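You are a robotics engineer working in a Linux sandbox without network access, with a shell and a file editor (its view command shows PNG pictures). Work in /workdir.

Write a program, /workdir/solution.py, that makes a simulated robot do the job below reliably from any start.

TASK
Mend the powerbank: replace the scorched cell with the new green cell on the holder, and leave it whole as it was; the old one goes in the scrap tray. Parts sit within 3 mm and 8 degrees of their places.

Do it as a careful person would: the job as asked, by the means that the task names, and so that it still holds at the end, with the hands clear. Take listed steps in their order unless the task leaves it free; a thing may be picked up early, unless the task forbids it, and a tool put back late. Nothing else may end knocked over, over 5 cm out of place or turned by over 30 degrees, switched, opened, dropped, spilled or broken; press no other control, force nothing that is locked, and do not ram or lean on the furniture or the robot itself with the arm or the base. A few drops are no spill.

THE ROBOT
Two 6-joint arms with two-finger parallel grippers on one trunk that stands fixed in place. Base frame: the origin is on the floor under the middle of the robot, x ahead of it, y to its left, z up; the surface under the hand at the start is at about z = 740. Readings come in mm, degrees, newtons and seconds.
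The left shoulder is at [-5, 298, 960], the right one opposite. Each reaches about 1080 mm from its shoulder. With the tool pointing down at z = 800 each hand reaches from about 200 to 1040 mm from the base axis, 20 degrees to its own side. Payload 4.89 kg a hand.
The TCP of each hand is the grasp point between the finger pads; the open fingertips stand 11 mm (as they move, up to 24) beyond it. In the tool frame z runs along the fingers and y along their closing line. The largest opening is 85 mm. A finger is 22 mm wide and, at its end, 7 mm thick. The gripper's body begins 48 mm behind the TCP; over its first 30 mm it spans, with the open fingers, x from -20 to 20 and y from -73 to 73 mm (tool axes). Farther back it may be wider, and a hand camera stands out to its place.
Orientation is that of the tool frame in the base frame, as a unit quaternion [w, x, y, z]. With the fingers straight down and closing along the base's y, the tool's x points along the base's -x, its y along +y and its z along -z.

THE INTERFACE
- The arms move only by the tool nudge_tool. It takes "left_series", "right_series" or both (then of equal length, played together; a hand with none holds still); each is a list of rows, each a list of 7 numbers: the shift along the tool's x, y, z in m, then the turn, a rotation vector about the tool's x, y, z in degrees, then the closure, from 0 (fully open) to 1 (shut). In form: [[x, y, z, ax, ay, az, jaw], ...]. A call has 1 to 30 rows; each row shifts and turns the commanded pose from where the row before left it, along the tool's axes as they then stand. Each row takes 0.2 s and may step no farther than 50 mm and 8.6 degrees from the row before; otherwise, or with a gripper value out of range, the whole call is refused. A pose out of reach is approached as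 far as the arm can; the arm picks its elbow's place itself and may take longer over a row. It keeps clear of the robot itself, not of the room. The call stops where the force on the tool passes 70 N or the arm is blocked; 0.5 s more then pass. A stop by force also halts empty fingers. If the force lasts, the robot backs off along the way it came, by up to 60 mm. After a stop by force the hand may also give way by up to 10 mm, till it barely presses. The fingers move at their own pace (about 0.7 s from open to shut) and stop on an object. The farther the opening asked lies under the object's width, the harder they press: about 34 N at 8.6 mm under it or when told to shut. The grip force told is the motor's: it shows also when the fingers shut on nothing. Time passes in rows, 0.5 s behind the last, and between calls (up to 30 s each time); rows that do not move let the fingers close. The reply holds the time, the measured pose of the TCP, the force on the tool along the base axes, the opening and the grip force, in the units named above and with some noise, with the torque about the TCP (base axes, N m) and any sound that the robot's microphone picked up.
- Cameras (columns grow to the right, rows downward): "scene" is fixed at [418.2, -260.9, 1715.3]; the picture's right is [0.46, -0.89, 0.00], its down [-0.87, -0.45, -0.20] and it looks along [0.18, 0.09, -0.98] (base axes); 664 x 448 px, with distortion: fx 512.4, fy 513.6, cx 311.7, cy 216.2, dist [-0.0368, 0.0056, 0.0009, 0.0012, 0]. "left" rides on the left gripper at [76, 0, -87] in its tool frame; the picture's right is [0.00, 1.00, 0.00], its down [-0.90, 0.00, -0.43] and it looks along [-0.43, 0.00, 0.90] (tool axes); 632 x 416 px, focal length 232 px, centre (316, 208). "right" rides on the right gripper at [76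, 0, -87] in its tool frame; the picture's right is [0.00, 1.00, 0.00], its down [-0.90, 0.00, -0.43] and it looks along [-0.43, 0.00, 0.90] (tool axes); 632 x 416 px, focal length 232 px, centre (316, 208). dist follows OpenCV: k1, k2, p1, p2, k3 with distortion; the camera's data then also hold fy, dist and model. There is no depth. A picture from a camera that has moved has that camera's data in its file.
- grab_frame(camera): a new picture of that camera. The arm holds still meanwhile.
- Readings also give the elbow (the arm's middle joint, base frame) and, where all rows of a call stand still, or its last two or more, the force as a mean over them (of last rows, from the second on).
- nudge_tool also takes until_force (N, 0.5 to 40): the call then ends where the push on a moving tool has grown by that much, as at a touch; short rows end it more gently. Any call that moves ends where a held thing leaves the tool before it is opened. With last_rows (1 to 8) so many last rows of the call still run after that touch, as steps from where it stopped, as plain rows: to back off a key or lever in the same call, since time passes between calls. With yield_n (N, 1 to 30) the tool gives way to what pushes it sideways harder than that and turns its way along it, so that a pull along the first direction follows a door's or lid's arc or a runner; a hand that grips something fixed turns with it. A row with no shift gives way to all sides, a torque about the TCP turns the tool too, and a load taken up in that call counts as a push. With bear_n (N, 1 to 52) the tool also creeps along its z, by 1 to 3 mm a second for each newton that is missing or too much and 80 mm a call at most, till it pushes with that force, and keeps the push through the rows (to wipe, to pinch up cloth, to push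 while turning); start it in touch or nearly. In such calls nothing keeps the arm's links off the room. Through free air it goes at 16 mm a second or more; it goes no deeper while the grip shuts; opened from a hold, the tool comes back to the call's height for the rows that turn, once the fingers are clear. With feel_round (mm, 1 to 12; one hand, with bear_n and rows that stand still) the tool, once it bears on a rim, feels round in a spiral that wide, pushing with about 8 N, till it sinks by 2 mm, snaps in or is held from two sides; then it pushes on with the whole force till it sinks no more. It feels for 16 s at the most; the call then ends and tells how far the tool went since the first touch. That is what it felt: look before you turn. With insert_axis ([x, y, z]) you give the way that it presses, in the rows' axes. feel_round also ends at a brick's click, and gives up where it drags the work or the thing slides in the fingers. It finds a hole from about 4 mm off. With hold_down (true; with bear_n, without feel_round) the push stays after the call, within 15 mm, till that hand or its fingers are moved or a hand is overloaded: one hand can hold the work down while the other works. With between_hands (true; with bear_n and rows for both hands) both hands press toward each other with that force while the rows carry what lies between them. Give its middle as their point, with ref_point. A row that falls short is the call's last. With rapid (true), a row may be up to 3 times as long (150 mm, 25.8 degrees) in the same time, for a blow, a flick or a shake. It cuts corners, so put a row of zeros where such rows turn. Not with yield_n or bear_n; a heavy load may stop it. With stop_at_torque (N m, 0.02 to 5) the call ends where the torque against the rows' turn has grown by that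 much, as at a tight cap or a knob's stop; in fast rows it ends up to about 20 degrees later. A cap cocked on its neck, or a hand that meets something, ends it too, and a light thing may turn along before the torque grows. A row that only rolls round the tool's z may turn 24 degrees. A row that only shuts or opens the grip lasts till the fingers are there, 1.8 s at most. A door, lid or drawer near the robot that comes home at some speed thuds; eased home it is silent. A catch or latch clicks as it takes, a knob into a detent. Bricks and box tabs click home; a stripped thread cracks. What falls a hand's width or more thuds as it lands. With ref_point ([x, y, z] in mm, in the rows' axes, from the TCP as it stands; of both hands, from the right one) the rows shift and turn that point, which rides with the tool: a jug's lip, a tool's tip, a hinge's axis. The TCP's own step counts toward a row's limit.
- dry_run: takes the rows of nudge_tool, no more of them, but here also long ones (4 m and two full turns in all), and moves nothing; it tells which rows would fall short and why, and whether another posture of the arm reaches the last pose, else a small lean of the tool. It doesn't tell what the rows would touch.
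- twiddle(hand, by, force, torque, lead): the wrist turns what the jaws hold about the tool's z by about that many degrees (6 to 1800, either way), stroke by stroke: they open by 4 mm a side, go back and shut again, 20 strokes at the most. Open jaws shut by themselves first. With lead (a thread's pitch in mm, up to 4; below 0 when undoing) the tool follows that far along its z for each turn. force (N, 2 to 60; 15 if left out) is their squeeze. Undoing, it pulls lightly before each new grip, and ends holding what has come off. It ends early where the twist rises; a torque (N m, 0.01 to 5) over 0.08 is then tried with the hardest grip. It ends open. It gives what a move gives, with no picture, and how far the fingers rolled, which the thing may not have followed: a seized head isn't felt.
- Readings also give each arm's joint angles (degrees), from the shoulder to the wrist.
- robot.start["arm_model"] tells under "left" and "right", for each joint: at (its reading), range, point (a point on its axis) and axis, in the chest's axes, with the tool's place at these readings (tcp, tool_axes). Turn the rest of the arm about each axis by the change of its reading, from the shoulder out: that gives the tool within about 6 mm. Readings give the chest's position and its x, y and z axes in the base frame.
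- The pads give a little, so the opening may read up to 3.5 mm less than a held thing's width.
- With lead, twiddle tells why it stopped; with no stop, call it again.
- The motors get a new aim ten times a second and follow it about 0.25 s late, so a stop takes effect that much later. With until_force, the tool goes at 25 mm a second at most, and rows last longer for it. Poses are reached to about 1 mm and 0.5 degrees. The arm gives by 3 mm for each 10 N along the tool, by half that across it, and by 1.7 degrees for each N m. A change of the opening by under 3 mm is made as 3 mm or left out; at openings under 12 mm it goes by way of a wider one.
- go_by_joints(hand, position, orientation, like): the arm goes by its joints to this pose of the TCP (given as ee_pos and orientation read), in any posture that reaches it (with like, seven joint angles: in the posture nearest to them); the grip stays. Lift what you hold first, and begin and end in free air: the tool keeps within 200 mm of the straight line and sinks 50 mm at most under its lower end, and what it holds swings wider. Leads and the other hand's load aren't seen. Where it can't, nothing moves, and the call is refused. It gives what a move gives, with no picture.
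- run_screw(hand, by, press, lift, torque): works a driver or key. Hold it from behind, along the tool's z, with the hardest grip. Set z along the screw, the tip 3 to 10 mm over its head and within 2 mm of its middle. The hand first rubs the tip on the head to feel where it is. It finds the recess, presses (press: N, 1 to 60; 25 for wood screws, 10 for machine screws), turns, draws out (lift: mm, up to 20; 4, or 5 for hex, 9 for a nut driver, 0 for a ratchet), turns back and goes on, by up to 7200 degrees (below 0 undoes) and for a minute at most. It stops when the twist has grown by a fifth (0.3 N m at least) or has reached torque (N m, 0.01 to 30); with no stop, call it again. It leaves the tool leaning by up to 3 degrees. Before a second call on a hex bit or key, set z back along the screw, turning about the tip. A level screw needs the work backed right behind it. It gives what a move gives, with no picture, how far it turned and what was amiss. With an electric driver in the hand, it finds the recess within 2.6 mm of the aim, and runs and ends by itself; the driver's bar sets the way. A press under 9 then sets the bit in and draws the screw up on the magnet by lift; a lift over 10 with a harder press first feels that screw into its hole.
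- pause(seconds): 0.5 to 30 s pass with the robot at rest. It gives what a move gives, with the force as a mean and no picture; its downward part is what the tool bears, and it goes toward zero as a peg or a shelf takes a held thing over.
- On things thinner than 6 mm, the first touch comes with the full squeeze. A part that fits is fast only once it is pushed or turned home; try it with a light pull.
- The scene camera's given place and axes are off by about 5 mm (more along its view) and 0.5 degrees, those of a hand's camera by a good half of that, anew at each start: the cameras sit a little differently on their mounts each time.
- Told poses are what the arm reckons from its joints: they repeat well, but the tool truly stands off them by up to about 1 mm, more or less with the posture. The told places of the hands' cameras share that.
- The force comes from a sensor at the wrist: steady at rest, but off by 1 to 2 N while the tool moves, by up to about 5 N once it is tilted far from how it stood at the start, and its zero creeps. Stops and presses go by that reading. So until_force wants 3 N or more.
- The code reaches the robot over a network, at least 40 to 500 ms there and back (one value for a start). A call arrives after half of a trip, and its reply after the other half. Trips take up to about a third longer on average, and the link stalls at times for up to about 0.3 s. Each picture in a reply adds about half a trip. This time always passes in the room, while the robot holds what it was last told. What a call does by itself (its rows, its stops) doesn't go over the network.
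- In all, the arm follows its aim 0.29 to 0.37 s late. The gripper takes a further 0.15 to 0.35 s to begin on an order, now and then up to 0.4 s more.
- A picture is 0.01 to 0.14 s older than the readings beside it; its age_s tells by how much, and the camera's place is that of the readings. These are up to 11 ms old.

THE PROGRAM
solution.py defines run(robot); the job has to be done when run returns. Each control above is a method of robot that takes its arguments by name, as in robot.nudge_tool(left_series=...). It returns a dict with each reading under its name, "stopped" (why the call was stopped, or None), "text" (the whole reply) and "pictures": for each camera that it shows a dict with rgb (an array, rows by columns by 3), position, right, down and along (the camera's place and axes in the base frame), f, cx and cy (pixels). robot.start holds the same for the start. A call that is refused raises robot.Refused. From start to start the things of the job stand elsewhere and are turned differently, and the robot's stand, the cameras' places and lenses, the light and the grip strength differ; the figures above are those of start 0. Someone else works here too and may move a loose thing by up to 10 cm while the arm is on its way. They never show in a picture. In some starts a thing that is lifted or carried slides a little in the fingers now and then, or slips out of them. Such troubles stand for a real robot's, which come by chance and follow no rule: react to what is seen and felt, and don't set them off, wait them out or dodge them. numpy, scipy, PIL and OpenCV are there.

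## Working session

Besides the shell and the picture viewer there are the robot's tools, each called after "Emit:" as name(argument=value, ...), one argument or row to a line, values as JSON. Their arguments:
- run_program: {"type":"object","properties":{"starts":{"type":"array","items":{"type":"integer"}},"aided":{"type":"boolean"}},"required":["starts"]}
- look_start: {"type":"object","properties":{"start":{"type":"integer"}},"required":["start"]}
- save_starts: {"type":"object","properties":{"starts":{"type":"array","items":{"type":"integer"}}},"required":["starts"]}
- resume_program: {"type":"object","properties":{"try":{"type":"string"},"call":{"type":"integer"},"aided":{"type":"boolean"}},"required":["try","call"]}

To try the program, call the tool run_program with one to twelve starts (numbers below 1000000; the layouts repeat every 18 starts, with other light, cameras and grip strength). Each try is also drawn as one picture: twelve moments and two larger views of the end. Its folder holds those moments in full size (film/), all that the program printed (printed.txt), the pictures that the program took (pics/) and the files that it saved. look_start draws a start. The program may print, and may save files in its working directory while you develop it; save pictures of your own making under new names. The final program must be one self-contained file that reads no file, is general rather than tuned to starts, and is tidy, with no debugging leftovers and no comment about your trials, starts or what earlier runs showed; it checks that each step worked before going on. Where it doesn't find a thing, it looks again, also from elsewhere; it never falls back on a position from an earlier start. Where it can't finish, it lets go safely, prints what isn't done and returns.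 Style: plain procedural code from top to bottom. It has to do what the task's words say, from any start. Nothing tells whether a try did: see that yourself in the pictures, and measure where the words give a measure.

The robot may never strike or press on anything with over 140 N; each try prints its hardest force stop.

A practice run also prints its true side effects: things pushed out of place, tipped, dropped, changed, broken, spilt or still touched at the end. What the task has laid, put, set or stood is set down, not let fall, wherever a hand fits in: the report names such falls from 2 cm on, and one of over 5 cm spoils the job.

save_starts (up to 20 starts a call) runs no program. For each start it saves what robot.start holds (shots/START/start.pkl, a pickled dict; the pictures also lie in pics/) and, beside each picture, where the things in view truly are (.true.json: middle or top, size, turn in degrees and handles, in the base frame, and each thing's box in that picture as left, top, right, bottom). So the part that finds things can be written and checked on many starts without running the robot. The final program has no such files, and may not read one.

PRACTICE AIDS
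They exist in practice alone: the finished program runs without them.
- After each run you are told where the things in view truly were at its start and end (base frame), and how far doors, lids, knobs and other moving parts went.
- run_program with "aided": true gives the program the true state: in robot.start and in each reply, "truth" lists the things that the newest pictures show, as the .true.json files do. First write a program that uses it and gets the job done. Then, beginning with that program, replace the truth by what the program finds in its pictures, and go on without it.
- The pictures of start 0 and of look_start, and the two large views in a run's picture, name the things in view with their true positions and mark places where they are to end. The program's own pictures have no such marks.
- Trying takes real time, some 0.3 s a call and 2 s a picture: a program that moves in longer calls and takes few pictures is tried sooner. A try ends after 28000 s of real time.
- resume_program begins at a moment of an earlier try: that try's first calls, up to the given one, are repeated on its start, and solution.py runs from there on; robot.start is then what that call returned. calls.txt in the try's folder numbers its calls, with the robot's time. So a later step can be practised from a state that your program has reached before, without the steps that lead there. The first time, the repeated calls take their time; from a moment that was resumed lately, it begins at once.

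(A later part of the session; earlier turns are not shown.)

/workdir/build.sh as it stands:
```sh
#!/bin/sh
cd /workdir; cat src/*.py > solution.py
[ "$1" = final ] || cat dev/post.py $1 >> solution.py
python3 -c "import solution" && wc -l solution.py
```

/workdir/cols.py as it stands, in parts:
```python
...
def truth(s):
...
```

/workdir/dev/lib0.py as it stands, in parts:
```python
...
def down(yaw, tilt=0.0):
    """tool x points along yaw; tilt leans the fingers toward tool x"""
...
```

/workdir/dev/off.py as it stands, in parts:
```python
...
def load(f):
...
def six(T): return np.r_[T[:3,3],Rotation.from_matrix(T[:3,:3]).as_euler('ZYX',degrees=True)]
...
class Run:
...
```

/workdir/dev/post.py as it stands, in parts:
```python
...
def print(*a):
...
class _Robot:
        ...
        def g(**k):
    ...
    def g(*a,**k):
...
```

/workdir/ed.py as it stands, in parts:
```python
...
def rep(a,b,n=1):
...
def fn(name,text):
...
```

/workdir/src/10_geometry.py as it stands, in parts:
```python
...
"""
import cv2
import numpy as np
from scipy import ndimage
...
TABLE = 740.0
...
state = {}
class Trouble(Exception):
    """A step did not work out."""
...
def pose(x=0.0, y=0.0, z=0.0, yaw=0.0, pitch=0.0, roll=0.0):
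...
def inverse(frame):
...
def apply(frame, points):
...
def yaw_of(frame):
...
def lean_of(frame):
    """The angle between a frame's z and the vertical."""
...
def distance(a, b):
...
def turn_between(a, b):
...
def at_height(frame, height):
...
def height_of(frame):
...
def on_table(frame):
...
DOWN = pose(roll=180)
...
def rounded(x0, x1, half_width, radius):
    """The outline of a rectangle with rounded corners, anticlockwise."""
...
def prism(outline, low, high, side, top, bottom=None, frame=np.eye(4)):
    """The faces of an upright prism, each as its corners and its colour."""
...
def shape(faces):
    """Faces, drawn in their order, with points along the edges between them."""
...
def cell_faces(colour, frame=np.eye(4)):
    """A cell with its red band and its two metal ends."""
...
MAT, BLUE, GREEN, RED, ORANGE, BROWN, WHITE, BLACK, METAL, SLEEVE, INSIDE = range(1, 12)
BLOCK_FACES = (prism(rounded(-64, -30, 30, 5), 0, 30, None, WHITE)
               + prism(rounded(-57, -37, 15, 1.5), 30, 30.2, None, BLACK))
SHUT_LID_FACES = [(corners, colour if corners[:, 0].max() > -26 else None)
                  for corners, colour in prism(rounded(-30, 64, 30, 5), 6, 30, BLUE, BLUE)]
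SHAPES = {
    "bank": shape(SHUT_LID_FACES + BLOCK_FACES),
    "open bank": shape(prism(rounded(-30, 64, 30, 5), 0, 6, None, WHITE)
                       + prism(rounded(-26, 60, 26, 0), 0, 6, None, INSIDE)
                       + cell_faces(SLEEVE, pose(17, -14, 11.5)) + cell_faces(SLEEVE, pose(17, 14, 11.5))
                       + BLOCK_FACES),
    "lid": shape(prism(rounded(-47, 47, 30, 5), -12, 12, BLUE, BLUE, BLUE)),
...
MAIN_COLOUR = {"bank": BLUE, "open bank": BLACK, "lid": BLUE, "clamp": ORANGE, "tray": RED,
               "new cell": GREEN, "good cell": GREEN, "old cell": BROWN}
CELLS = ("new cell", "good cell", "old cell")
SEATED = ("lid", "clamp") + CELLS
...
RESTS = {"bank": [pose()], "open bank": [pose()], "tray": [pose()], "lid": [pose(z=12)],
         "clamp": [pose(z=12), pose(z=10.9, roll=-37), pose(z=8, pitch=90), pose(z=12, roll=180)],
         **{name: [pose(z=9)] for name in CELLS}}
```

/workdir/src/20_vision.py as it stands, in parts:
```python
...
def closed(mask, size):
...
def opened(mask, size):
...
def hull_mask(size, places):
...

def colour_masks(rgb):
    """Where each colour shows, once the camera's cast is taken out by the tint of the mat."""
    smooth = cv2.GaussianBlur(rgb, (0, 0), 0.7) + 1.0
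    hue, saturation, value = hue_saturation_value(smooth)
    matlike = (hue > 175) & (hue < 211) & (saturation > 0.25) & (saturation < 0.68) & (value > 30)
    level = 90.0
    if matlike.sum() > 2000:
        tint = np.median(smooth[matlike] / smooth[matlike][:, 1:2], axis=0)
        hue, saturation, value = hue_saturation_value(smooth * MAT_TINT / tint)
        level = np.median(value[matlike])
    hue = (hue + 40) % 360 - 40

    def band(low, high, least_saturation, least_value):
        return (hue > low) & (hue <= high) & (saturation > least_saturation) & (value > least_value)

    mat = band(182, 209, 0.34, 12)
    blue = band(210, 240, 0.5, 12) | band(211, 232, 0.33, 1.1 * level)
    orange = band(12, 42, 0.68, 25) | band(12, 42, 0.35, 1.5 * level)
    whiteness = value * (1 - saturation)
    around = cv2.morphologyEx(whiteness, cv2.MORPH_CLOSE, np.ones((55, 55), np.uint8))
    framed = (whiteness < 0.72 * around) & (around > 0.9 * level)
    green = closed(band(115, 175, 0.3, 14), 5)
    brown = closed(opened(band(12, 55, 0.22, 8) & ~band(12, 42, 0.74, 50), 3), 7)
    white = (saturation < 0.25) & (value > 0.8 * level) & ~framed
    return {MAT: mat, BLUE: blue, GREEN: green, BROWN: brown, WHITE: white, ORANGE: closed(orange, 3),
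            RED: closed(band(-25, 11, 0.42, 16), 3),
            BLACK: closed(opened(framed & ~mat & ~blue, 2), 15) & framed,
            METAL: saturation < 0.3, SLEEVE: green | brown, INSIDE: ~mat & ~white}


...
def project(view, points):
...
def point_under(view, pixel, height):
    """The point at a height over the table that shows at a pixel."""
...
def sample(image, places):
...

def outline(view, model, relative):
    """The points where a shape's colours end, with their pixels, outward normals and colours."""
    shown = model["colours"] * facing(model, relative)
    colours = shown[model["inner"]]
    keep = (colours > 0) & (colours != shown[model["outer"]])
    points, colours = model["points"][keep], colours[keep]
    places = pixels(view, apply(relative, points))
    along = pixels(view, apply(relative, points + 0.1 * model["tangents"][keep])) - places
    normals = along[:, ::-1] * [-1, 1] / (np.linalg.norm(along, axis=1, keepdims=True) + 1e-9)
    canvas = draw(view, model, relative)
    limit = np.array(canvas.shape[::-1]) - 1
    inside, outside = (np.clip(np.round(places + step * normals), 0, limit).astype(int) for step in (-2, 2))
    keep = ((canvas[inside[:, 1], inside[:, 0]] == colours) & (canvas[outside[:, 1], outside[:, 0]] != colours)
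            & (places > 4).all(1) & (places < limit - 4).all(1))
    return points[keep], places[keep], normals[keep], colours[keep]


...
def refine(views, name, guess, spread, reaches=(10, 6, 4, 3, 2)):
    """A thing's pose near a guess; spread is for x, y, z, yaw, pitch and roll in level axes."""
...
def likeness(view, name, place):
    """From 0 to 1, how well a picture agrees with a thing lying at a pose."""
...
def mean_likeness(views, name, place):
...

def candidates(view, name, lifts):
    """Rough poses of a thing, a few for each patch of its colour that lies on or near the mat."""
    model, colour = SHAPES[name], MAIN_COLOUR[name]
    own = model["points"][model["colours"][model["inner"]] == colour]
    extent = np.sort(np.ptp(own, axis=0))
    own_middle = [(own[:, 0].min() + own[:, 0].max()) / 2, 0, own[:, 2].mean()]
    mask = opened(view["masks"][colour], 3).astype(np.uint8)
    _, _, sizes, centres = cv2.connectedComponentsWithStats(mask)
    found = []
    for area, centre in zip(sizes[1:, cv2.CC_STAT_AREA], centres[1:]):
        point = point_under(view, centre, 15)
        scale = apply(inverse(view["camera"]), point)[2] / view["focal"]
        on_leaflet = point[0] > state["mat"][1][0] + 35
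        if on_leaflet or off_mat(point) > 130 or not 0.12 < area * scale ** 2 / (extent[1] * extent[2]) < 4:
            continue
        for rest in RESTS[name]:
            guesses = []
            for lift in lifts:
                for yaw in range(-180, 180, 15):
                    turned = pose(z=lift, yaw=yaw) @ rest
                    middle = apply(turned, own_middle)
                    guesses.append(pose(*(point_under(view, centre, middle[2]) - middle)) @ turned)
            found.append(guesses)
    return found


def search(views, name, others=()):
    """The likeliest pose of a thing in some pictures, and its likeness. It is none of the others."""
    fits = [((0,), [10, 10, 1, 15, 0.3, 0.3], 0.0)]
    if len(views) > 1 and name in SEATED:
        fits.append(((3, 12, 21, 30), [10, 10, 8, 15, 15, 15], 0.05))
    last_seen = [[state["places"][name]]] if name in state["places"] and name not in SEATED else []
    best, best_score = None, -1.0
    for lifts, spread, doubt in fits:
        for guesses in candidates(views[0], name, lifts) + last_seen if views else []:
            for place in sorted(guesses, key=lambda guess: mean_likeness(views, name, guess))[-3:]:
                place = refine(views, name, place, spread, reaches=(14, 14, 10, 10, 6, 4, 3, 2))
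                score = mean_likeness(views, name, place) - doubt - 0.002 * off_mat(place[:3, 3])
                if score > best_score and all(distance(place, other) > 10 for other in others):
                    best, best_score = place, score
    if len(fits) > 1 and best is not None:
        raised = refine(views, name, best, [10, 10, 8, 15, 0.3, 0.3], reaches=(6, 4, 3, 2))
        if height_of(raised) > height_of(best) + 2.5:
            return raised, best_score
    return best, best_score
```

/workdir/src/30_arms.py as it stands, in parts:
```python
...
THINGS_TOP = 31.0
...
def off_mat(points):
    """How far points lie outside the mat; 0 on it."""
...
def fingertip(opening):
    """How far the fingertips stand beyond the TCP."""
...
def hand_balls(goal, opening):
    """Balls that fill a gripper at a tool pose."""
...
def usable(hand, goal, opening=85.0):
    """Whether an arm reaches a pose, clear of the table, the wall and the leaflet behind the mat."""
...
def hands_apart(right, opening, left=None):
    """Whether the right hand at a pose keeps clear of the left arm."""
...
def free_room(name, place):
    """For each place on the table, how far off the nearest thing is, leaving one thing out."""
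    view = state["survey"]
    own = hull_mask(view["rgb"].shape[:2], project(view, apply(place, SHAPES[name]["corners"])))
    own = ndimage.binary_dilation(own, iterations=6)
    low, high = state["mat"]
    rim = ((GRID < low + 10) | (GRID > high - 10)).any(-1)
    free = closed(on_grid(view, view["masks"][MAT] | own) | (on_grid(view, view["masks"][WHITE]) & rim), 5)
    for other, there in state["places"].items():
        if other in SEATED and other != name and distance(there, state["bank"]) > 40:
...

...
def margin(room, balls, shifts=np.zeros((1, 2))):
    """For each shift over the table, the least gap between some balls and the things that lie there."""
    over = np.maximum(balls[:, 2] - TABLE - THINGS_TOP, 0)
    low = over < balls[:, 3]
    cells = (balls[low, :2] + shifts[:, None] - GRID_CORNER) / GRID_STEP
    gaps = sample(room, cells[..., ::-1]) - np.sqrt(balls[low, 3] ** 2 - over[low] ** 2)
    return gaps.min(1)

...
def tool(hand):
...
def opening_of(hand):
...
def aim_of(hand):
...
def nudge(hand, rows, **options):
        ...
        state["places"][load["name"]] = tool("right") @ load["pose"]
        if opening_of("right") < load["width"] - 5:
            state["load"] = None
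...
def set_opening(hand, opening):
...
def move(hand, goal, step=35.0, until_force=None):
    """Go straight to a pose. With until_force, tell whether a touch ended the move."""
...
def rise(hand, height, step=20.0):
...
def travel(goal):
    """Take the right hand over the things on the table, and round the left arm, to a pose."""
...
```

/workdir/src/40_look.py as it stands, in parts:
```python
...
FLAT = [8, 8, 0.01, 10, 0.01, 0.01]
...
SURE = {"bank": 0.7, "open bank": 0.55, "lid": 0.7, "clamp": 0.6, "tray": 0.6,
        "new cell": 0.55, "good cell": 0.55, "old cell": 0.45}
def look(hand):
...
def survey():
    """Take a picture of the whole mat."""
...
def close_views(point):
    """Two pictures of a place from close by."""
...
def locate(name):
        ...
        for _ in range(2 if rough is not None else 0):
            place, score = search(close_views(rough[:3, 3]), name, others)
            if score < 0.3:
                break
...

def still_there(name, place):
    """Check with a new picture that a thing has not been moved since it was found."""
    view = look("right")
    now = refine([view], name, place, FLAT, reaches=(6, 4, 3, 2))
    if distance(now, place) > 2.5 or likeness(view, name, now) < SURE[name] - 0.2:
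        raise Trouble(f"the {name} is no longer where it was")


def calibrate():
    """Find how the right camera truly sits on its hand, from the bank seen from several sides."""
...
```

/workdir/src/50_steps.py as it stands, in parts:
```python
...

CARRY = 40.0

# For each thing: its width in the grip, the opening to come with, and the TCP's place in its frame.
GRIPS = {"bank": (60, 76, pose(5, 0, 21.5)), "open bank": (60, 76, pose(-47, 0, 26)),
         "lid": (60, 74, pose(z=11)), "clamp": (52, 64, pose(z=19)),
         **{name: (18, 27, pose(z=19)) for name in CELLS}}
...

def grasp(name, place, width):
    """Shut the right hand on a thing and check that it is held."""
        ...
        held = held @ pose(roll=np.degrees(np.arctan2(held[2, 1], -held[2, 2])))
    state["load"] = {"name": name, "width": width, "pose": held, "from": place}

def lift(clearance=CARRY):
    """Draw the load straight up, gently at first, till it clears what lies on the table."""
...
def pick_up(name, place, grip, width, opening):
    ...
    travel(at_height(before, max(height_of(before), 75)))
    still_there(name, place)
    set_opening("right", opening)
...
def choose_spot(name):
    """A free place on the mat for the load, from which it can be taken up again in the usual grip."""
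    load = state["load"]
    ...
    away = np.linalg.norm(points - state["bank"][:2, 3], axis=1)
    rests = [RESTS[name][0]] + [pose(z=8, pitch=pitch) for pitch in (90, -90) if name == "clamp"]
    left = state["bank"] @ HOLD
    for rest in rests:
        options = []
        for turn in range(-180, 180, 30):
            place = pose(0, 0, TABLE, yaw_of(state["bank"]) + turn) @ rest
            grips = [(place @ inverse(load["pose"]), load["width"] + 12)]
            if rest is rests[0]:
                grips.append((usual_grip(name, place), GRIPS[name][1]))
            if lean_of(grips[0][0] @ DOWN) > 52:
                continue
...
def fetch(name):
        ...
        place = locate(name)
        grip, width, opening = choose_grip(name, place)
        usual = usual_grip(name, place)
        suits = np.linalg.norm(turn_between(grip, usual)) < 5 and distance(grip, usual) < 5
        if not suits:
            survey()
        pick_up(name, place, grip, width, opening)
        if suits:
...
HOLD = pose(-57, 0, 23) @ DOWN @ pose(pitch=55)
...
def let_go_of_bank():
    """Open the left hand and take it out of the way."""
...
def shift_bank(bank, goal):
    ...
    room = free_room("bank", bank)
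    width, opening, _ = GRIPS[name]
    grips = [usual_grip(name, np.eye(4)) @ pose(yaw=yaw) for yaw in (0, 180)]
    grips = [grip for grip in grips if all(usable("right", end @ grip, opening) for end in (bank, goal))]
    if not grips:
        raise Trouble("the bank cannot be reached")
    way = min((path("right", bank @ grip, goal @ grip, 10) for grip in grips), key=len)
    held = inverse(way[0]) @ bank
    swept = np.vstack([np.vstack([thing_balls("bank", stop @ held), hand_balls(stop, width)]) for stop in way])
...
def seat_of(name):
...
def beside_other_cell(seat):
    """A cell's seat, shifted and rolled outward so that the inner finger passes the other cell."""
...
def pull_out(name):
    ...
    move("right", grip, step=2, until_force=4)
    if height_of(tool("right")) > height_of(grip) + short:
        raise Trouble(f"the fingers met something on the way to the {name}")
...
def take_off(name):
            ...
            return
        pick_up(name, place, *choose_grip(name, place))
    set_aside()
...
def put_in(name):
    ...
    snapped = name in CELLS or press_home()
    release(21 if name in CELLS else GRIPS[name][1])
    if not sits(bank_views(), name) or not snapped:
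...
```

View /workdir/view/a.png

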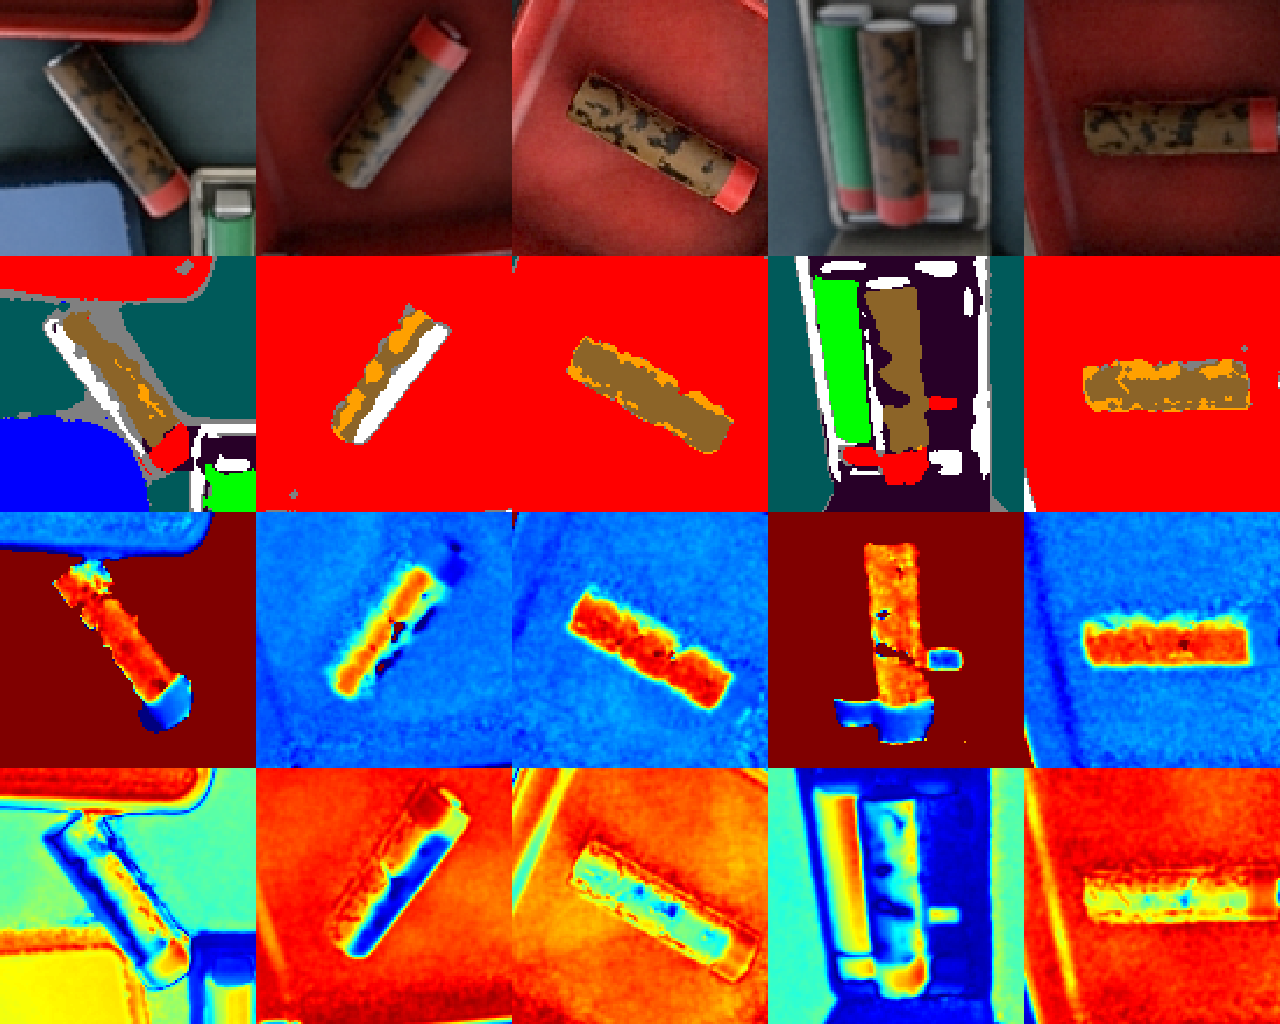

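```bash
cd /workdir && mkdir -p bak && cp -r src bak/src_a && python3 - <<'E'
from ed import *
import re
rep('''def colour_masks(rgb):''','''def with_sheen(mask, pale):
    """A mask together with the pale streaks that the light draws along it."""
    patches, count = ndimage.label(closed(mask | pale, 3))
    shares = np.bincount(patches[mask], minlength=count + 1) / np.maximum(np.bincount(patches.ravel()), 1)
    return mask | (shares[patches] > 0.45)


def colour_masks(rgb):''')
rep('''    brown = closed(opened(band(12, 55, 0.22, 8) & ~band(12, 42, 0.74, 50), 3), 7)
    white = (saturation < 0.25) & (value > 0.8 * level) & ~framed
''','''    white = (saturation < 0.25) & (value > 0.8 * level) & ~framed
    brown = with_sheen(closed(opened(band(12, 55, 0.22, 8) & ~band(12, 42, 0.74, 50), 3), 7), white)
''')
rep('''            place, score = search(close_views(rough[:3, 3]), name, others)
''','''            state["close"] = close_views(rough[:3, 3])
            place, score = search(state["close"], name, others)
''')
fn('still_there','''
def still_there(name, place):
    """Check with a new picture that a thing has not been moved since it was found; give its pose."""
    view = look("right")
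    now = refine([view], name, place, FLAT, reaches=(8, 6, 4, 3, 2))
    if distance(now, place) > 7 or likeness(view, name, now) < SURE[name] - 0.2:
        raise Trouble(f"the {name} is no longer where it was")
    return now
''')
p='/workdir/src/50_steps.py'; s=open(p).read()
a=s.index('# For each thing: its width in the grip'); b=s.index('def grasp(')
s=s[:a]+'''# The ways to pinch each thing, the usual one first: a frame in the thing with its y along the closing
# line, the width there, the opening to come with, and how far the fingertips should pass the frame.
PINCHES = {
    "bank": [(pose(5, 0, 6), 60, 76, 3.2)],
    "open bank": [(pose(-47, 0, 15), 60, 76, 7.7)],
    "lid": [(pose(x, 0, 6), 60, opening, 13.7) for x in (0, -30, 30) for opening in (74, 65)],
    "clamp": ([(pose(z=9), 52, 64, 10.4), (pose(z=-8), 4.5, 16, 3.5)]
              + [(pose(0, y, 9, 90), 16, 26, 8) for y in (0, -20, 20)]),
    **dict.fromkeys(CELLS, [(pose(x), 18, opening, 4.9) for x in (0, -22, 22) for opening in (27, 22)]
                    + [(pose(0, y, 3, 90), 65, 72, 8) for y in (-5, 5)]),
}

# A fallen clamp is righted by quarter turns: how it lies on the way, and how the hand comes to it next.
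CLAMP_STAGES = [(pose(z=8, pitch=90), pose(z=10, yaw=180, pitch=-45)),
                (pose(z=8, pitch=-90), pose(z=10, pitch=-45)),
                (pose(z=12, pitch=180), pose(z=20, pitch=-45))]


def lowest(name, place):
    return apply(place, SHAPES[name]["corners"])[:, 2].min() - TABLE


def grip_at(frame, width, depth):
    return frame @ pose(z=fingertip(width) - depth) @ DOWN


def usual_grip(name, place):
    """The tool's pose, the width held and the opening to come with."""
    frame, width, opening, depth = PINCHES[name][0]
    return grip_at(place @ frame, width, depth), width, opening


def obstacles():
    """Points on the edges of all the things whose places are known."""
    things = [(name, place) for name, place in state["places"].items() if "bank" not in name]
    return np.vstack([apply(place, SHAPES[name]["points"]) for name, place in things + [("case", state["bank"])]])


def held_back(grip, width, opening, ground, points):
    """How far short of a grip the hand has to stop for its fingers to clear the ground and some points."""
    tip = fingertip(width)
    corners = apply(grip, [(x, y, tip) for x in (-11, 11) for y in (-opening / 2 - 7, opening / 2 + 7)])
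    x, y, z = apply(inverse(grip), points).T
    under = (np.abs(x) < 12) & (np.abs(y) > opening / 2 - 1) & (np.abs(y) < opening / 2 + 8.5)
    return max((TABLE + ground + 1 - corners[:, 2].min()) / -grip[2, 2], tip + 1 - z[under].min(initial=99), 0)


def possible_grips(name, place):
    """The grips that the right arm can take on a thing, each with its depth to spare and its cost."""
    ground, points = min(lowest(name, place), 8), obstacles()
    for rank, (frame, width, opening, depth) in enumerate(PINCHES[name]):
        pitches = range(-180, 180, 15) if name == "clamp" else range(-30, 40, 10)
        rolls = (0, 9, -9, 17, -17, 30, -30) if width == 18 else (0,)
        for pitch, roll, yaw in product(pitches, rolls, (0, 180)):
            grip = grip_at(place @ frame @ pose(roll=roll) @ pose(yaw=yaw, pitch=pitch), width, depth)
            grip = grip @ pose(7 * grip[2, 0] * (width > 5))
            if lean_of(grip @ DOWN) > MOST_LEAN:
                continue
            back = held_back(grip, width, opening, ground, points)
            grip = grip @ pose(z=-back)
            if back < depth - 1 and usable("right", grip, opening):
                yield {"pose": grip, "width": width, "opening": opening, "spare": depth - back - 2,
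                       "cost": 6 * rank + abs(pitch) + abs(roll) + yaw / 36 + 2 * back}


def fingertips(grip):
    """Points on the ends of the two open fingers."""
    half, tip = grip["opening"] / 2, fingertip(grip["opening"])
    return apply(grip["pose"], [[(x, side * (half + y), tip) for x in (-12, -4, 4, 12) for y in (0, 4, 8)]
                                for side in (-1, 1)])


def times_failed(grip):
    """How often a grip with the fingertips at the same places has failed."""
    tips = fingertips(grip).mean(1)
    return sum(np.abs(tips - failed[::way]).max() < 2.2 for failed in state["failed"] for way in (1, -1))


def choose_grip(name, place):
    """The best grip on a thing. Once one has failed there, look where the fingertips would land."""
    grips = list(possible_grips(name, place))
    if not grips:
        raise Trouble(f"there is no way to grip the {name}")
    room = free_room(name, place)
    for grip in grips:
        body = hand_balls(grip["pose"], grip["opening"])
        grip["cost"] += 100 * times_failed(grip) + 100 * (margin(room, body[body[:, 3] > 20])[0] < 0)
    if any(np.linalg.norm(failed.mean(0) - place[:3, 3]) < 35 for failed in state["failed"]):
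        tips = np.array([np.vstack(fingertips(grip)) for grip in grips])
        free = [sample(closed(view["masks"][MAT] | silhouette(view, name, place), 7), project(view, tips))
                for view in state["close"]]
        for grip, share in zip(grips, np.max(free, axis=0).mean(1)):
            grip["cost"] += 200 * (1 - share)
    return min(grips, key=lambda grip: grip["cost"])


'''+s[b:]
open(p,'w').write(s)
rep('''CARRY = 40.0
''','''CARRY = 40.0
MOST_LEAN = 52.0
''')
rep('''import cv2
''','''from itertools import product

import cv2
''')
rep('''SHAPES = {
    "bank": shape(SHUT_LID_FACES + BLOCK_FACES),
    "open bank": shape(prism(rounded(-30, 64, 30, 5), 0, 6, None, WHITE)
                       + prism(rounded(-26, 60, 26, 0), 0, 6, None, INSIDE)
                       + cell_faces(SLEEVE, pose(17, -14, 11.5)) + cell_faces(SLEEVE, pose(17, 14, 11.5))
                       + BLOCK_FACES),''','''BASE_FACES = (prism(rounded(-30, 64, 30, 5), 0, 6, None, WHITE)
              + prism(rounded(-26, 60, 26, 0), 0, 6, None, INSIDE))
SHAPES = {
    "bank": shape(SHUT_LID_FACES + BLOCK_FACES),
    "open bank": shape(BASE_FACES + cell_faces(SLEEVE, pose(17, -14, 11.5))
                       + cell_faces(SLEEVE, pose(17, 14, 11.5)) + BLOCK_FACES),
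    "case": shape(BASE_FACES + BLOCK_FACES),''')
rep('''    own = hull_mask(view["rgb"].shape[:2], project(view, apply(place, SHAPES[name]["corners"])))
    own = ndimage.binary_dilation(own, iterations=6)
''','''    own = ndimage.binary_dilation(silhouette(view, name, place), iterations=6)
''')
rep('''def outline(view, model, relative):''','''def silhouette(view, name, place):
    return hull_mask(view["rgb"].shape[:2], project(view, apply(place, SHAPES[name]["corners"])))


def outline(view, model, relative):''')
rep('''    over = np.maximum(balls[:, 2] - TABLE - THINGS_TOP, 0)
    low = over < balls[:, 3]
''','''    over = np.maximum(balls[:, 2] - TABLE - THINGS_TOP, 0)
    low = over < balls[:, 3]
    if not low.any():
        return np.full(len(shifts), np.inf)
''')
rep('''"width": width, "pose": held,''','''"width": opening_of("right"), "pose": held,''')
rep('''< load["width"] - 5:''','''< load["width"] - 3:''')
fn('pick_up','''
def pick_up(name, place, grip):
    """Grip a thing that lies loose, and lift it."""
    before = grip["pose"] @ pose(z=-24)
    if not hands_apart(grip["pose"], grip["opening"]):
        let_go_of_bank()
    rise("right", 75)
    state["jaw"]["right"] = 0.0
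    travel(at_height(before, max(height_of(before), 75)))
    change = still_there(name, place) @ inverse(place)
    goal = change @ grip["pose"]
    set_opening("right", grip["opening"])
    state["failed"].append(fingertips(grip).mean(1))
    touched = move("right", change @ before, step=5, until_force=5) or move("right", goal, step=4, until_force=5)
    if touched and distance(tool("right"), goal) > max(grip["spare"], 1.5):
        move("right", aim_of("right") @ pose(z=-15), step=5)
        raise Trouble(f"the fingers met something on the way to the {name}")
    grasp(name, change @ place, grip["width"])
    lift()
    state["failed"].pop()
''')
rep('''pick_up(name, place, *choose_grip(name, place))''','''pick_up(name, place, choose_grip(name, place))''')
rep('''        grip, width, opening = choose_grip(name, place)
        usual = usual_grip(name, place)
        suits = np.linalg.norm(turn_between(grip, usual)) < 5 and distance(grip, usual) < 5
        if not suits:
            survey()
        pick_up(name, place, grip, width, opening)''','''        grip = choose_grip(name, place)
        off = inverse(usual_grip(name, place)[0]) @ grip["pose"]
        suits = off[0, 0] > 0.995 and off[2, 2] > 0.8 and abs(off[0, 3]) < 5
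        if not suits:
            survey()
        pick_up(name, place, grip)''')
rep('''    rests = [RESTS[name][0]] + [pose(z=8, pitch=pitch) for pitch in (90, -90) if name == "clamp"]
    left = state["bank"] @ HOLD
    for rest in rests:
        options = []
        for turn in range(-180, 180, 30):
            place = pose(0, 0, TABLE, yaw_of(state["bank"]) + turn) @ rest
            grips = [(place @ inverse(load["pose"]), load["width"] + 12)]
            if rest is rests[0]:
                grips.append((usual_grip(name, place), GRIPS[name][1]))
            if lean_of(grips[0][0] @ DOWN) > 52:''','''    usual, _, next_opening = usual_grip(name, RESTS[name][0])
    stages = [(RESTS[name][0], usual)]
    stages += [(rest, grip_at(frame, 52, 0)) for rest, frame in CLAMP_STAGES if name == "clamp"]
    left = state["bank"] @ HOLD
    for rest, next_grip in stages:
        options = []
        for turn in range(-180, 180, 30):
            level = pose(0, 0, TABLE, yaw_of(state["bank"]) + turn)
            place = level @ rest
            grips = [(place @ inverse(load["pose"]), load["width"] + 12), (level @ next_grip, next_opening)]
            if lean_of(grips[0][0] @ DOWN) > MOST_LEAN:''')
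rep('''from which it can be taken up again in the usual grip."""''','''from which it can be taken up again."""''')
rep('''    width, opening, _ = GRIPS[name]
    grips = [usual_grip(name, np.eye(4)) @ pose(yaw=yaw) for yaw in (0, 180)]
''','''    usual, width, opening = usual_grip(name, np.eye(4))
    grips = [usual @ pose(yaw=yaw) for yaw in (0, 180)]
''')
rep('''    width, opening, _ = GRIPS[name]
    seat, short = seat_of(name), 2.0
    if name in CELLS:
        seat, short, opening = beside_other_cell(seat), 4.2, 21
    grip = usual_grip(name, seat)
    set_opening("right", opening)
''','''    seat = beside_other_cell(seat_of(name)) if name in CELLS else seat_of(name)
    grip, width, opening = usual_grip(name, seat)
    set_opening("right", 21 if name in CELLS else opening)
''')
rep('''height_of(grip) + short:''','''height_of(grip) + 4.2:''')
rep('''else GRIPS[name][1])''','''else usual_grip(name, seat)[2])''')
E
grep -n "GRIPS\|over_ground" src/*; cat > gp.py <<'E'
exec(open('dev/off.py').read())
for a in sys.argv[1:]:
    r,s,c=map(int,re.split('[/:]',a)); R=Run(r,s); last=None
    for l in R.lines:
        m=re.search(r'= search \[v(\d+),v(\d+)\] (.*?) \[.*-> \[\((.*?)\),([-\d.]+)',l)
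        if m and int(m[2])<=c: last=m
    m=last; n=m[3]; state['close']=[R.view(int(m[k])) for k in (1,2)]
    state['survey']=R.view(max(k for k in R.files if k<c and R.tool[k] is not None and R.tool[k][2,3]>1000))
    tr=R.truth[int(m[2])]
    for k,nn in(('pblid','lid'),('cellcla','clamp'),('scraptr','tray'),('scorche','old cell')):
        if k in tr: state['places'][nn]=tr[k] if nn!='tray' else on_table(tr[k])
    if n=='old cell': state['places'].pop('new cell',0)
    P,sc=search(state['close'],n,[state['places']['good cell']] if 'cell' in n else []); state['places'][n]=P; state['failed']=[]
    print(a,n,six(P),round(sc,2))
    for i in range(4):
        t=time.time(); g=choose_grip(n,P); print('   ',six(inverse(P)@g['pose']@pose(z=fingertip(g['width']))@DOWN).round(0),g['width'],g['opening'],'spare %.1f cost %.0f  %.1fs'%(g['spare'],g['cost'],time.time()-t))
        state['failed'].append(fingertips(g).mean(1))
E
python3 gp.py 15/17:118 15/17:96 15/14:140 16/18:283 16/20:86 16/21:121 16/21:345 16/23:114 16/18:61
```

```text
15/17:118 new cell [ 596.96 -303.72  749.86  -93.85   -0.04    0.  ] 0.83
    [ 0. -0. -5. -0.  0. -0.] 18 27 spare 2.9 cost 0  0.2s
    [ -0.   8.  -5. -90.  10.  -0.] 65 72 spare 6.0 cost 57  0.2s
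    [ -0.   5.  -5. -90.   0.  -0.] 65 72 spare 6.0 cost 58  0.2s
    [ 0. -1. -5.  0.  0. -9.] 18 27 spare 2.9 cost 63  0.2s
15/17:96 new cell [ 615.99 -444.19  749.78 -144.86   -0.04    0.  ] 0.86
    [ 0.  1. -5. -0.  0.  9.] 18 27 spare 2.9 cost 9  0.2s
    [  4.   0.  -4.  -0. -20.  -0.] 18 27 spare 2.9 cost 20  0.2s
    [-22.   1.  -5.  -0.   0.   9.] 18 27 spare 2.9 cost 21  0.2s
    [-20.  -0.  -5.  -0. -10.  -0.] 18 27 spare 2.9 cost 22  0.2s
15/14:140 clamp [ 791.05 -223.36  747.89 -118.04   89.96   15.71] 0.85
    [ -1.   0.   3. 180.  45.  -0.] 52 64 spare 1.8 cost 63  0.1s
    [  4.   0.  -8.  -0. -90.   0.] 4.5 16 spare 1.5 cost 96  0.1s
    [  4.   0.   6.  -0. -75.  -0.] 52 64 spare 2.8 cost 111  0.1s
    [  7.   0.   9.  -0. -90.   0.] 52 64 spare 5.0 cost 113  0.1s
16/18:283 clamp [ 538.47 -365.43  752.37  113.23    0.03 -179.97] 0.9
    [ -2.  -0.  -6. 180.  45. 180.] 4.5 16 spare 1.5 cost 141  0.1s
    [  0.  -0.  -5. 180.   0. 180.] 4.5 16 spare 1.5 cost 186  0.1s
    [ -0.  -0.  11. 180.   0. 180.] 52 64 spare -0.0 cost 197  0.1s
    [  0.  -0.  11. -90.  -0. 180.] 16 26 spare 0.0 cost 204  0.1s
16/20:86 clamp [ 698.55 -301.15  751.89  -81.08    0.03  179.99] 0.86
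    [  2.   0.  -6.   0.  45. 180.] 4.5 16 spare 1.5 cost 146  0.1s
    [ -2.   0.  -5. 180.  30. 180.] 4.5 16 spare 1.5 cost 156  0.1s
    [ -0.   0.  11. 180.   0. 180.] 52 64 spare -0.0 cost 198  0.1s
    [ -0.   0.  11.  90.  -0. 180.] 16 26 spare -0.0 cost 209  0.1s
16/21:121 old cell [ 659.54 -291.11  749.15  -59.62   -0.03    0.  ] 0.72
    [ 24.  -0.  -5.  -0. -10.  -0.] 18 22 spare 2.9 cost 40  0.1s
    [ 22.  -1.  -3.   0.   0. -17.] 18 22 spare 1.0 cost 88  0.1s
    [ 24.  -1.  -3.   2. -10.  -9.] 18 22 spare 1.7 cost 101  0.1s
    [ 25.  -0.  -1.   3. -20. -10.] 18 27 spare 0.2 cost 108  0.1s
16/21:345 clamp [ 560.66 -214.95  760.85  104.66    0.47  159.64] 0.84
    [ -0.  -9.   9. -90.  60. 180.] 16 26 spare 6.0 cost 132  0.1s
    [  2.  -0.  -6. 180. -45. 180.] 4.5 16 spare 1.5 cost 141  0.1s
    [ -2.  -0.  -6. 180.  45. 180.] 4.5 16 spare 1.5 cost 141  0.1s
    [ -0.  -8.  13. -90.  45. 180.] 16 26 spare 6.0 cost 147  0.1s
16/23:114 old cell [ 539.55 -170.23  760.91  -76.76   -0.51    0.  ] 0.67
    [ 0.  0. -2. -0.  0.  9.] 18 27 spare -0.4 cost 16  0.1s
    [ 0.  2. -3.  0.  0. 30.] 18 22 spare 1.2 cost 173  0.1s
    [-22.   2.  -3.   0.   0.  30.] 18 22 spare 1.0 cost 185  0.1s
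    [ 0.  1. -3.  0.  0. 17.] 18 22 spare 1.2 cost 193  0.1s
16/18:61 lid [ 559.59 -109.35  761.38  -71.96    4.24   14.26] 0.83<sys>:0: UserWarning: Gimbal lock detected. Setting third angle to zero since it is not possible to uniquely determine all angles.
Traceback (most recent call last):
  File "/workdir/gp.py", line 16, in <module>
    t=time.time(); g=choose_grip(n,P); print('   ',six(inverse(P)@g['pose']@pose(z=fingertip(g['width']))@DOWN).round(0),g['width'],g['opening'],'spare %.1f cost %.0f  %.1fs'%(g['spare'],g['cost'],time.time()-t))
                     ~~~~~~~~~~~^^^^^
  File "/workdir/src/50_steps.py", line 90, in choose_grip
    raise Trouble(f"there is no way to grip the {name}")
Trouble: there is no way to grip the lid
```

```bash
cd /workdir && python3 - <<'E'
from ed import *
fn('held_back','''
def held_back(grip, width, opening, ground, points):
    """How far short of a grip the hand has to stop for its fingers to clear the ground, and some points."""
    tip = fingertip(width)
    corners = apply(grip, [(x, y, tip) for x in (-11, 11) for y in (-opening / 2 - 7, opening / 2 + 7)])
    x, y, z = apply(inverse(grip), points).T
    under = (np.abs(x) < 12) & (np.abs(y) > opening / 2 - 1) & (np.abs(y) < opening / 2 + 8.5)
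    return max((TABLE + ground + 1 - corners[:, 2].min()) / -grip[2, 2], 0), (tip + 1 - z[under]).max(initial=0)


def stages(name):
    """The ways to set a thing down, the best first, each with the grip that takes it up again."""
    upright = RESTS[name][0]
    fallen = [(rest, grip_at(frame, 52, 0)) for rest, frame in CLAMP_STAGES if name == "clamp"]
    return [(upright, usual_grip(name, upright)[0])] + fallen
''')
fn('possible_grips','''
def possible_grips(name, place):
    """The grips with which the right arm can take a thing up and set it down."""
    ground, points = min(lowest(name, place), 8), obstacles()
    to_rests = [rest @ inverse(place) for rest, _ in stages(name)]
    for rank, (frame, width, opening, depth) in enumerate(PINCHES[name]):
        pitches = range(-180, 180, 15) if name == "clamp" else range(-30, 40, 10)
        rolls = (0, 9, -9, 17, -17, 30, -30) if width == 18 else (0,)
        for pitch, roll, yaw in product(pitches, rolls, (0, 180)):
            grip = grip_at(place @ frame @ pose(roll=roll) @ pose(yaw=yaw, pitch=pitch), width, depth)
            if too_steep(grip) or all(too_steep(change @ grip) for change in to_rests):
                continue
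            by_ground, by_things = held_back(grip, width, opening, ground, points)
            back = max(by_ground, min(by_things, depth - 2))
            grip = grip @ pose(z=-back)
            if back < depth + 1.5 * (width > 50) - 1 and usable("right", grip, opening):
                cost = 6 * rank + abs(pitch) + abs(roll) + yaw / 36 + 40 * back / depth + 200 * (by_things > back)
                yield {"pose": grip, "width": width, "opening": opening, "spare": depth - back - 2, "cost": cost}
''')
rep('''            if too_steep(grip) or''','''            if width > 5:
                grip = grip @ pose(7 * grip[2, 0])
            if too_steep(grip) or''')
rep('back < depth + 1.5 * (width > 50) - 1','back < depth - 1')
rep('too_steep','leans_too_far',0)
rep('''def usual_grip(name, place):''','''def leans_too_far(grip):
    return lean_of(grip @ DOWN) > 52


def usual_grip(name, place):''')
rep('''MOST_LEAN = 52.0
''','')
rep('''    usual, _, next_opening = usual_grip(name, RESTS[name][0])
    stages = [(RESTS[name][0], usual)]
    stages += [(rest, grip_at(frame, 52, 0)) for rest, frame in CLAMP_STAGES if name == "clamp"]
''','')
rep('in stages:','in stages(name):')
rep('lean_of(grips[0][0] @ DOWN) > MOST_LEAN','leans_too_far(grips[0][0])')
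E
sed -i 's/range(4)/range(2)/' gp.py; python3 gp.py 15/14:140 16/18:283 16/21:121 16/21:345 16/23:114 16/18:61 2>&1 | grep -v Gimbal
```

```text
15/14:140 clamp [ 791.05 -223.36  747.89 -118.04   89.96   15.71] 0.85
    [ -1.   0.   3. 180.  45.  -0.] 52 64 spare 1.8 cost 75  0.1s
    [  4.   0.  -8.  -0. -90.   0.] 4.5 16 spare 1.5 cost 96  0.1s
16/18:283 clamp [ 538.47 -365.43  752.37  113.23    0.03 -179.97] 0.9
    [ -2.  -0.  -6. 180.  45. 180.] 4.5 16 spare 1.5 cost 141  0.1s
    [  0.  -0.  -5. 180.   0. 180.] 4.5 16 spare 1.5 cost 186  0.1s
16/21:121 old cell [ 659.54 -291.11  749.15  -59.62   -0.03    0.  ] 0.72
    [ 24.  -0.  -5.  -0. -10.  -0.] 18 22 spare 2.9 cost 40  0.2s
    [ 22.  -1.  -3.   0.   0. -17.] 18 22 spare 1.0 cost 100  0.2s
16/21:345 clamp [ 560.66 -214.95  760.85  104.66    0.47  159.64] 0.84
    [  2.  -0.  -6. 180. -45. 180.] 4.5 16 spare 1.5 cost 141  0.1s
    [ -2.  -0.  -6. 180.  45. 180.] 4.5 16 spare 1.5 cost 141  0.1s
16/23:114 old cell [ 539.55 -170.23  760.91  -76.76   -0.51    0.  ] 0.67
    [ 0.  1. -3.  0.  0. 17.] 18 27 spare 1.6 cost 28  0.2s
    [ 0.  2. -3.  0.  0. 30.] 18 22 spare 1.2 cost 183  0.2s
16/18:61 lid [ 559.59 -109.35  761.38  -71.96    4.24   14.26] 0.83
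    [-1.  0.  4.  0.  0. -0.] 60 74 spare 0.0 cost 234  0.1s
    [-1.  0.  4.  0.  0. -0.] 60 65 spare 0.0 cost 290  0.1s
```

```bash
cd /workdir && cat >> gp.py <<'E'
if os.environ.get('DBG'):
    g,w,o=usual_grip(n,P)
    for k,T in list(state['places'].items())+[('case',state['bank'])]:
        x,y,z=apply(inverse(g)@T,SHAPES[k]['points']).T; u=(abs(x)<12)&(abs(y)>o/2-1)&(abs(y)<o/2+8.5)
        print(k,six(T),(fingertip(w)+1-z[u]).max(initial=0))
E
DBG=1 python3 gp.py 16/18:61 2>&1 | grep -v Gimbal; ./lg.sh 16 18 56 78 pblid | cut -c1-130 | grep -v '^#.* r (.* 8[1-9]'
```

```text
16/18:61 lid [ 559.59 -109.35  761.38  -71.96    4.24   14.26] 0.83
    [-1.  0.  4.  0.  0. -0.] 60 74 spare 0.0 cost 234  0.1s
    [-1.  0.  4.  0.  0. -0.] 60 65 spare 0.0 cost 290  0.1s
bank [ 499.39 -125.06  740.03  -74.05   -0.25    0.02] 0.0
lid [ 559.59 -109.35  761.38  -71.96    4.24   14.26] 0.0
clamp [ 504. -142.  755.  -74.    0.    0.] 26.37477388691239
old cell [ 491. -146.  751.  -74.    0.    0.] 0.0
good cell [ 516.99 -137.97  751.5   -73.74   -0.     -0.  ] 19.132835695905644
tray [ 697. -275.  740.    2.    0.    0.] 0.0
new cell [ 490.11 -145.81  751.5   -73.74   -0.     -0.  ] 0.0
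open bank [ 498.79 -125.63  740.73  -73.94   -0.33    0.01] 20.70802392178405
case [ 498.79 -125.57  740.    -73.74   -0.     -0.  ] 3.688135474754109
#56 pic right pblid[561 -111 765] -72 29
= search [v54,v56] lid [] -> [(559.6 -109.3 761.4 -72 4.2 14.3),0.83]
> pick_up lid (559.6 -109.3 761.4 -72 4.2 14.3) (557.3 -110.9 772 -72 4.2 -165.7) 60 74
#58 pic right pblid[561 -111 765] -72 29
~ refine lid [v58] d (-0.3 0.3 -0.1 -0.2 -0.1 0.0) like 0.80
#60 r (552.5 -114.1 794.9 -71.8 4 14.5) F [-0.4 -0.1 0.8] w 74.4 0.0
#61 r (553.5 -114.1 792 -71.7 4.4 14.1) F [-0.1 -0.6 1.4] w 74.4 0 TOUCH
PRINT Trying again: the fingers met something on the way to the lid.
> empty_hand
#63 r (551 -247.9 1049.7 179.7 0.3 0) F [-0.3 -0.3 -0.1] w 74.4 0.1
#64 pic right pblid[562 -112 764] -72 27
#66 pic right pblid[562 -112 764] -72 27
#67 pic left pblid[562 -112 764] -72 27
~ refine lid [v66,v67] d (0.7 0 0.3 0.1 0.2 -0.1) like -0.23 -0.22
= sits -> False
> locate lid
#69 pic right pblid[563 -112 764] -72 27
#71 pic right pblid[563 -113 764] -72 26
= search [v69,v71] lid [] -> [(561.5 -111.2 762.9 -72.2 0.7 -25.8),0.92]
> pick_up lid (561.5 -111.2 762.9 -72.2 0.7 -25.8) (566.1 -109.9 773.9 -72.2 0.7 154.2) 60 74
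#73 pic right pblid[563 -113 764] -72 26
~ refine lid [v73] d (0.8 0.1 0.1 -0.7 0.3 0.0) like 0.90
#75 r (576 -106.7 795.4 -72.3 0.9 -26.0) F [-1.1 0.4 -1.5] w 74.4 0.1
#76 r (565.6 -109.6 773.5 -72.3 0.9 -26.0) F [-1.1 0.3 -1.8] w 74.4 0.0
#77 r (565.7 -109.6 773.8 -72.2 0.8 -25.9) F [-1.1 0.2 -1.7] w 60 43.7
#78 r (566.2 -110.2 784.1 -72.2 0.8 -25.9) F [-1.2 0.5 -2.3] w 60 43.9
```

```bash
cd /workdir && python3 - <<'E'
from ed import *
fn('search','''
def search(views, name, others=()):
    """The likeliest pose of a thing in some pictures, and its likeness. It is none of the others.

    A part may lie flat on the table or, where two pictures show that clearly, on another thing.
    """
    def fit(guesses, spread, doubt):
        for guess in guesses:
            place = refine(views, name, guess, spread, reaches=(14, 14, 10, 10, 6, 4, 3, 2))
            score = mean_likeness(views, name, place) - doubt - 0.002 * off_mat(place[:3, 3])
            if score > best["score"] and all(distance(place, other) > 10 for other in others):
                best.update(place=place, score=score)

    best = {"place": None, "score": -1.0}
    last_seen = [state["places"][name]] if name in state["places"] and name not in SEATED else []
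    if views:
        fit(candidates(views, name, [0]) + last_seen, [10, 10, 1, 15, 0.3, 0.3], 0.0)
    if len(views) > 1 and name in SEATED and best["place"] is not None:
        loose = [10, 10, 8, 15, 15, 15]
        fit(candidates(views, name, [3, 12, 21, 30]), loose, 0.05)
        tilts = [pose(roll=roll) for roll in (-45, -22, 22, 45)] + [pose(pitch=pitch) for pitch in (-25, 25)]
        fit([best["place"] @ tilt for tilt in tilts], loose, 0.05)
        raised = refine(views, name, best["place"], [10, 10, 8, 15, 0.3, 0.3], reaches=(6, 4, 3, 2))
        if height_of(raised) > height_of(best["place"]) + 2.5:
            best["place"] = raised
    return best["place"], best["score"]
''')
rep('''def candidates(view, name, lifts):''','''def candidates(views, name, lifts):''')
rep('''    model, colour = SHAPES[name], MAIN_COLOUR[name]
    own =''','''    view, model, colour = views[0], SHAPES[name], MAIN_COLOUR[name]
    own =''')
rep('''            for lift in lifts:
                for yaw in range(-180, 180, 15):
                    turned = pose(z=lift, yaw=yaw) @ rest
                    middle = apply(turned, own_middle)
                    guesses.append(pose(*(point_under(view, centre, middle[2]) - middle)) @ turned)
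            found.append(guesses)''','''            for height, yaw in product(lifts, range(-180, 180, 15)):
                turned = pose(z=height, yaw=yaw) @ rest
                middle = apply(turned, own_middle)
                guesses.append(pose(*(point_under(view, centre, middle[2]) - middle)) @ turned)
            found += sorted(guesses, key=lambda guess: mean_likeness(views, name, guess))[-3:]''')
E
python3 gp.py 16/18:61 16/23:114 2>&1 | grep -v Gimbal; ./build.sh dev/slip.py
```

```text
16/18:61 lid [ 559.82 -109.11  764.09  -71.89    0.49  -28.97] 0.91
    [-0.  0. -6.  0.  0. -0.] 60 65 spare 9.9 cost 11  0.1s
    [  3.   0.  -4.  -0. -10.  -0.] 60 65 spare 8.5 cost 84  0.1s
16/23:114 old cell [ 539.54 -169.98  760.36  -76.74   -0.      0.  ] 0.67
    [ 0.  1. -3.  0.  0. 17.] 18 27 spare 1.1 cost 31  0.2s
    [ 0.  1. -2.  0.  0. 30.] 18 22 spare 0.7 cost 190  0.2s
1529 solution.py
```

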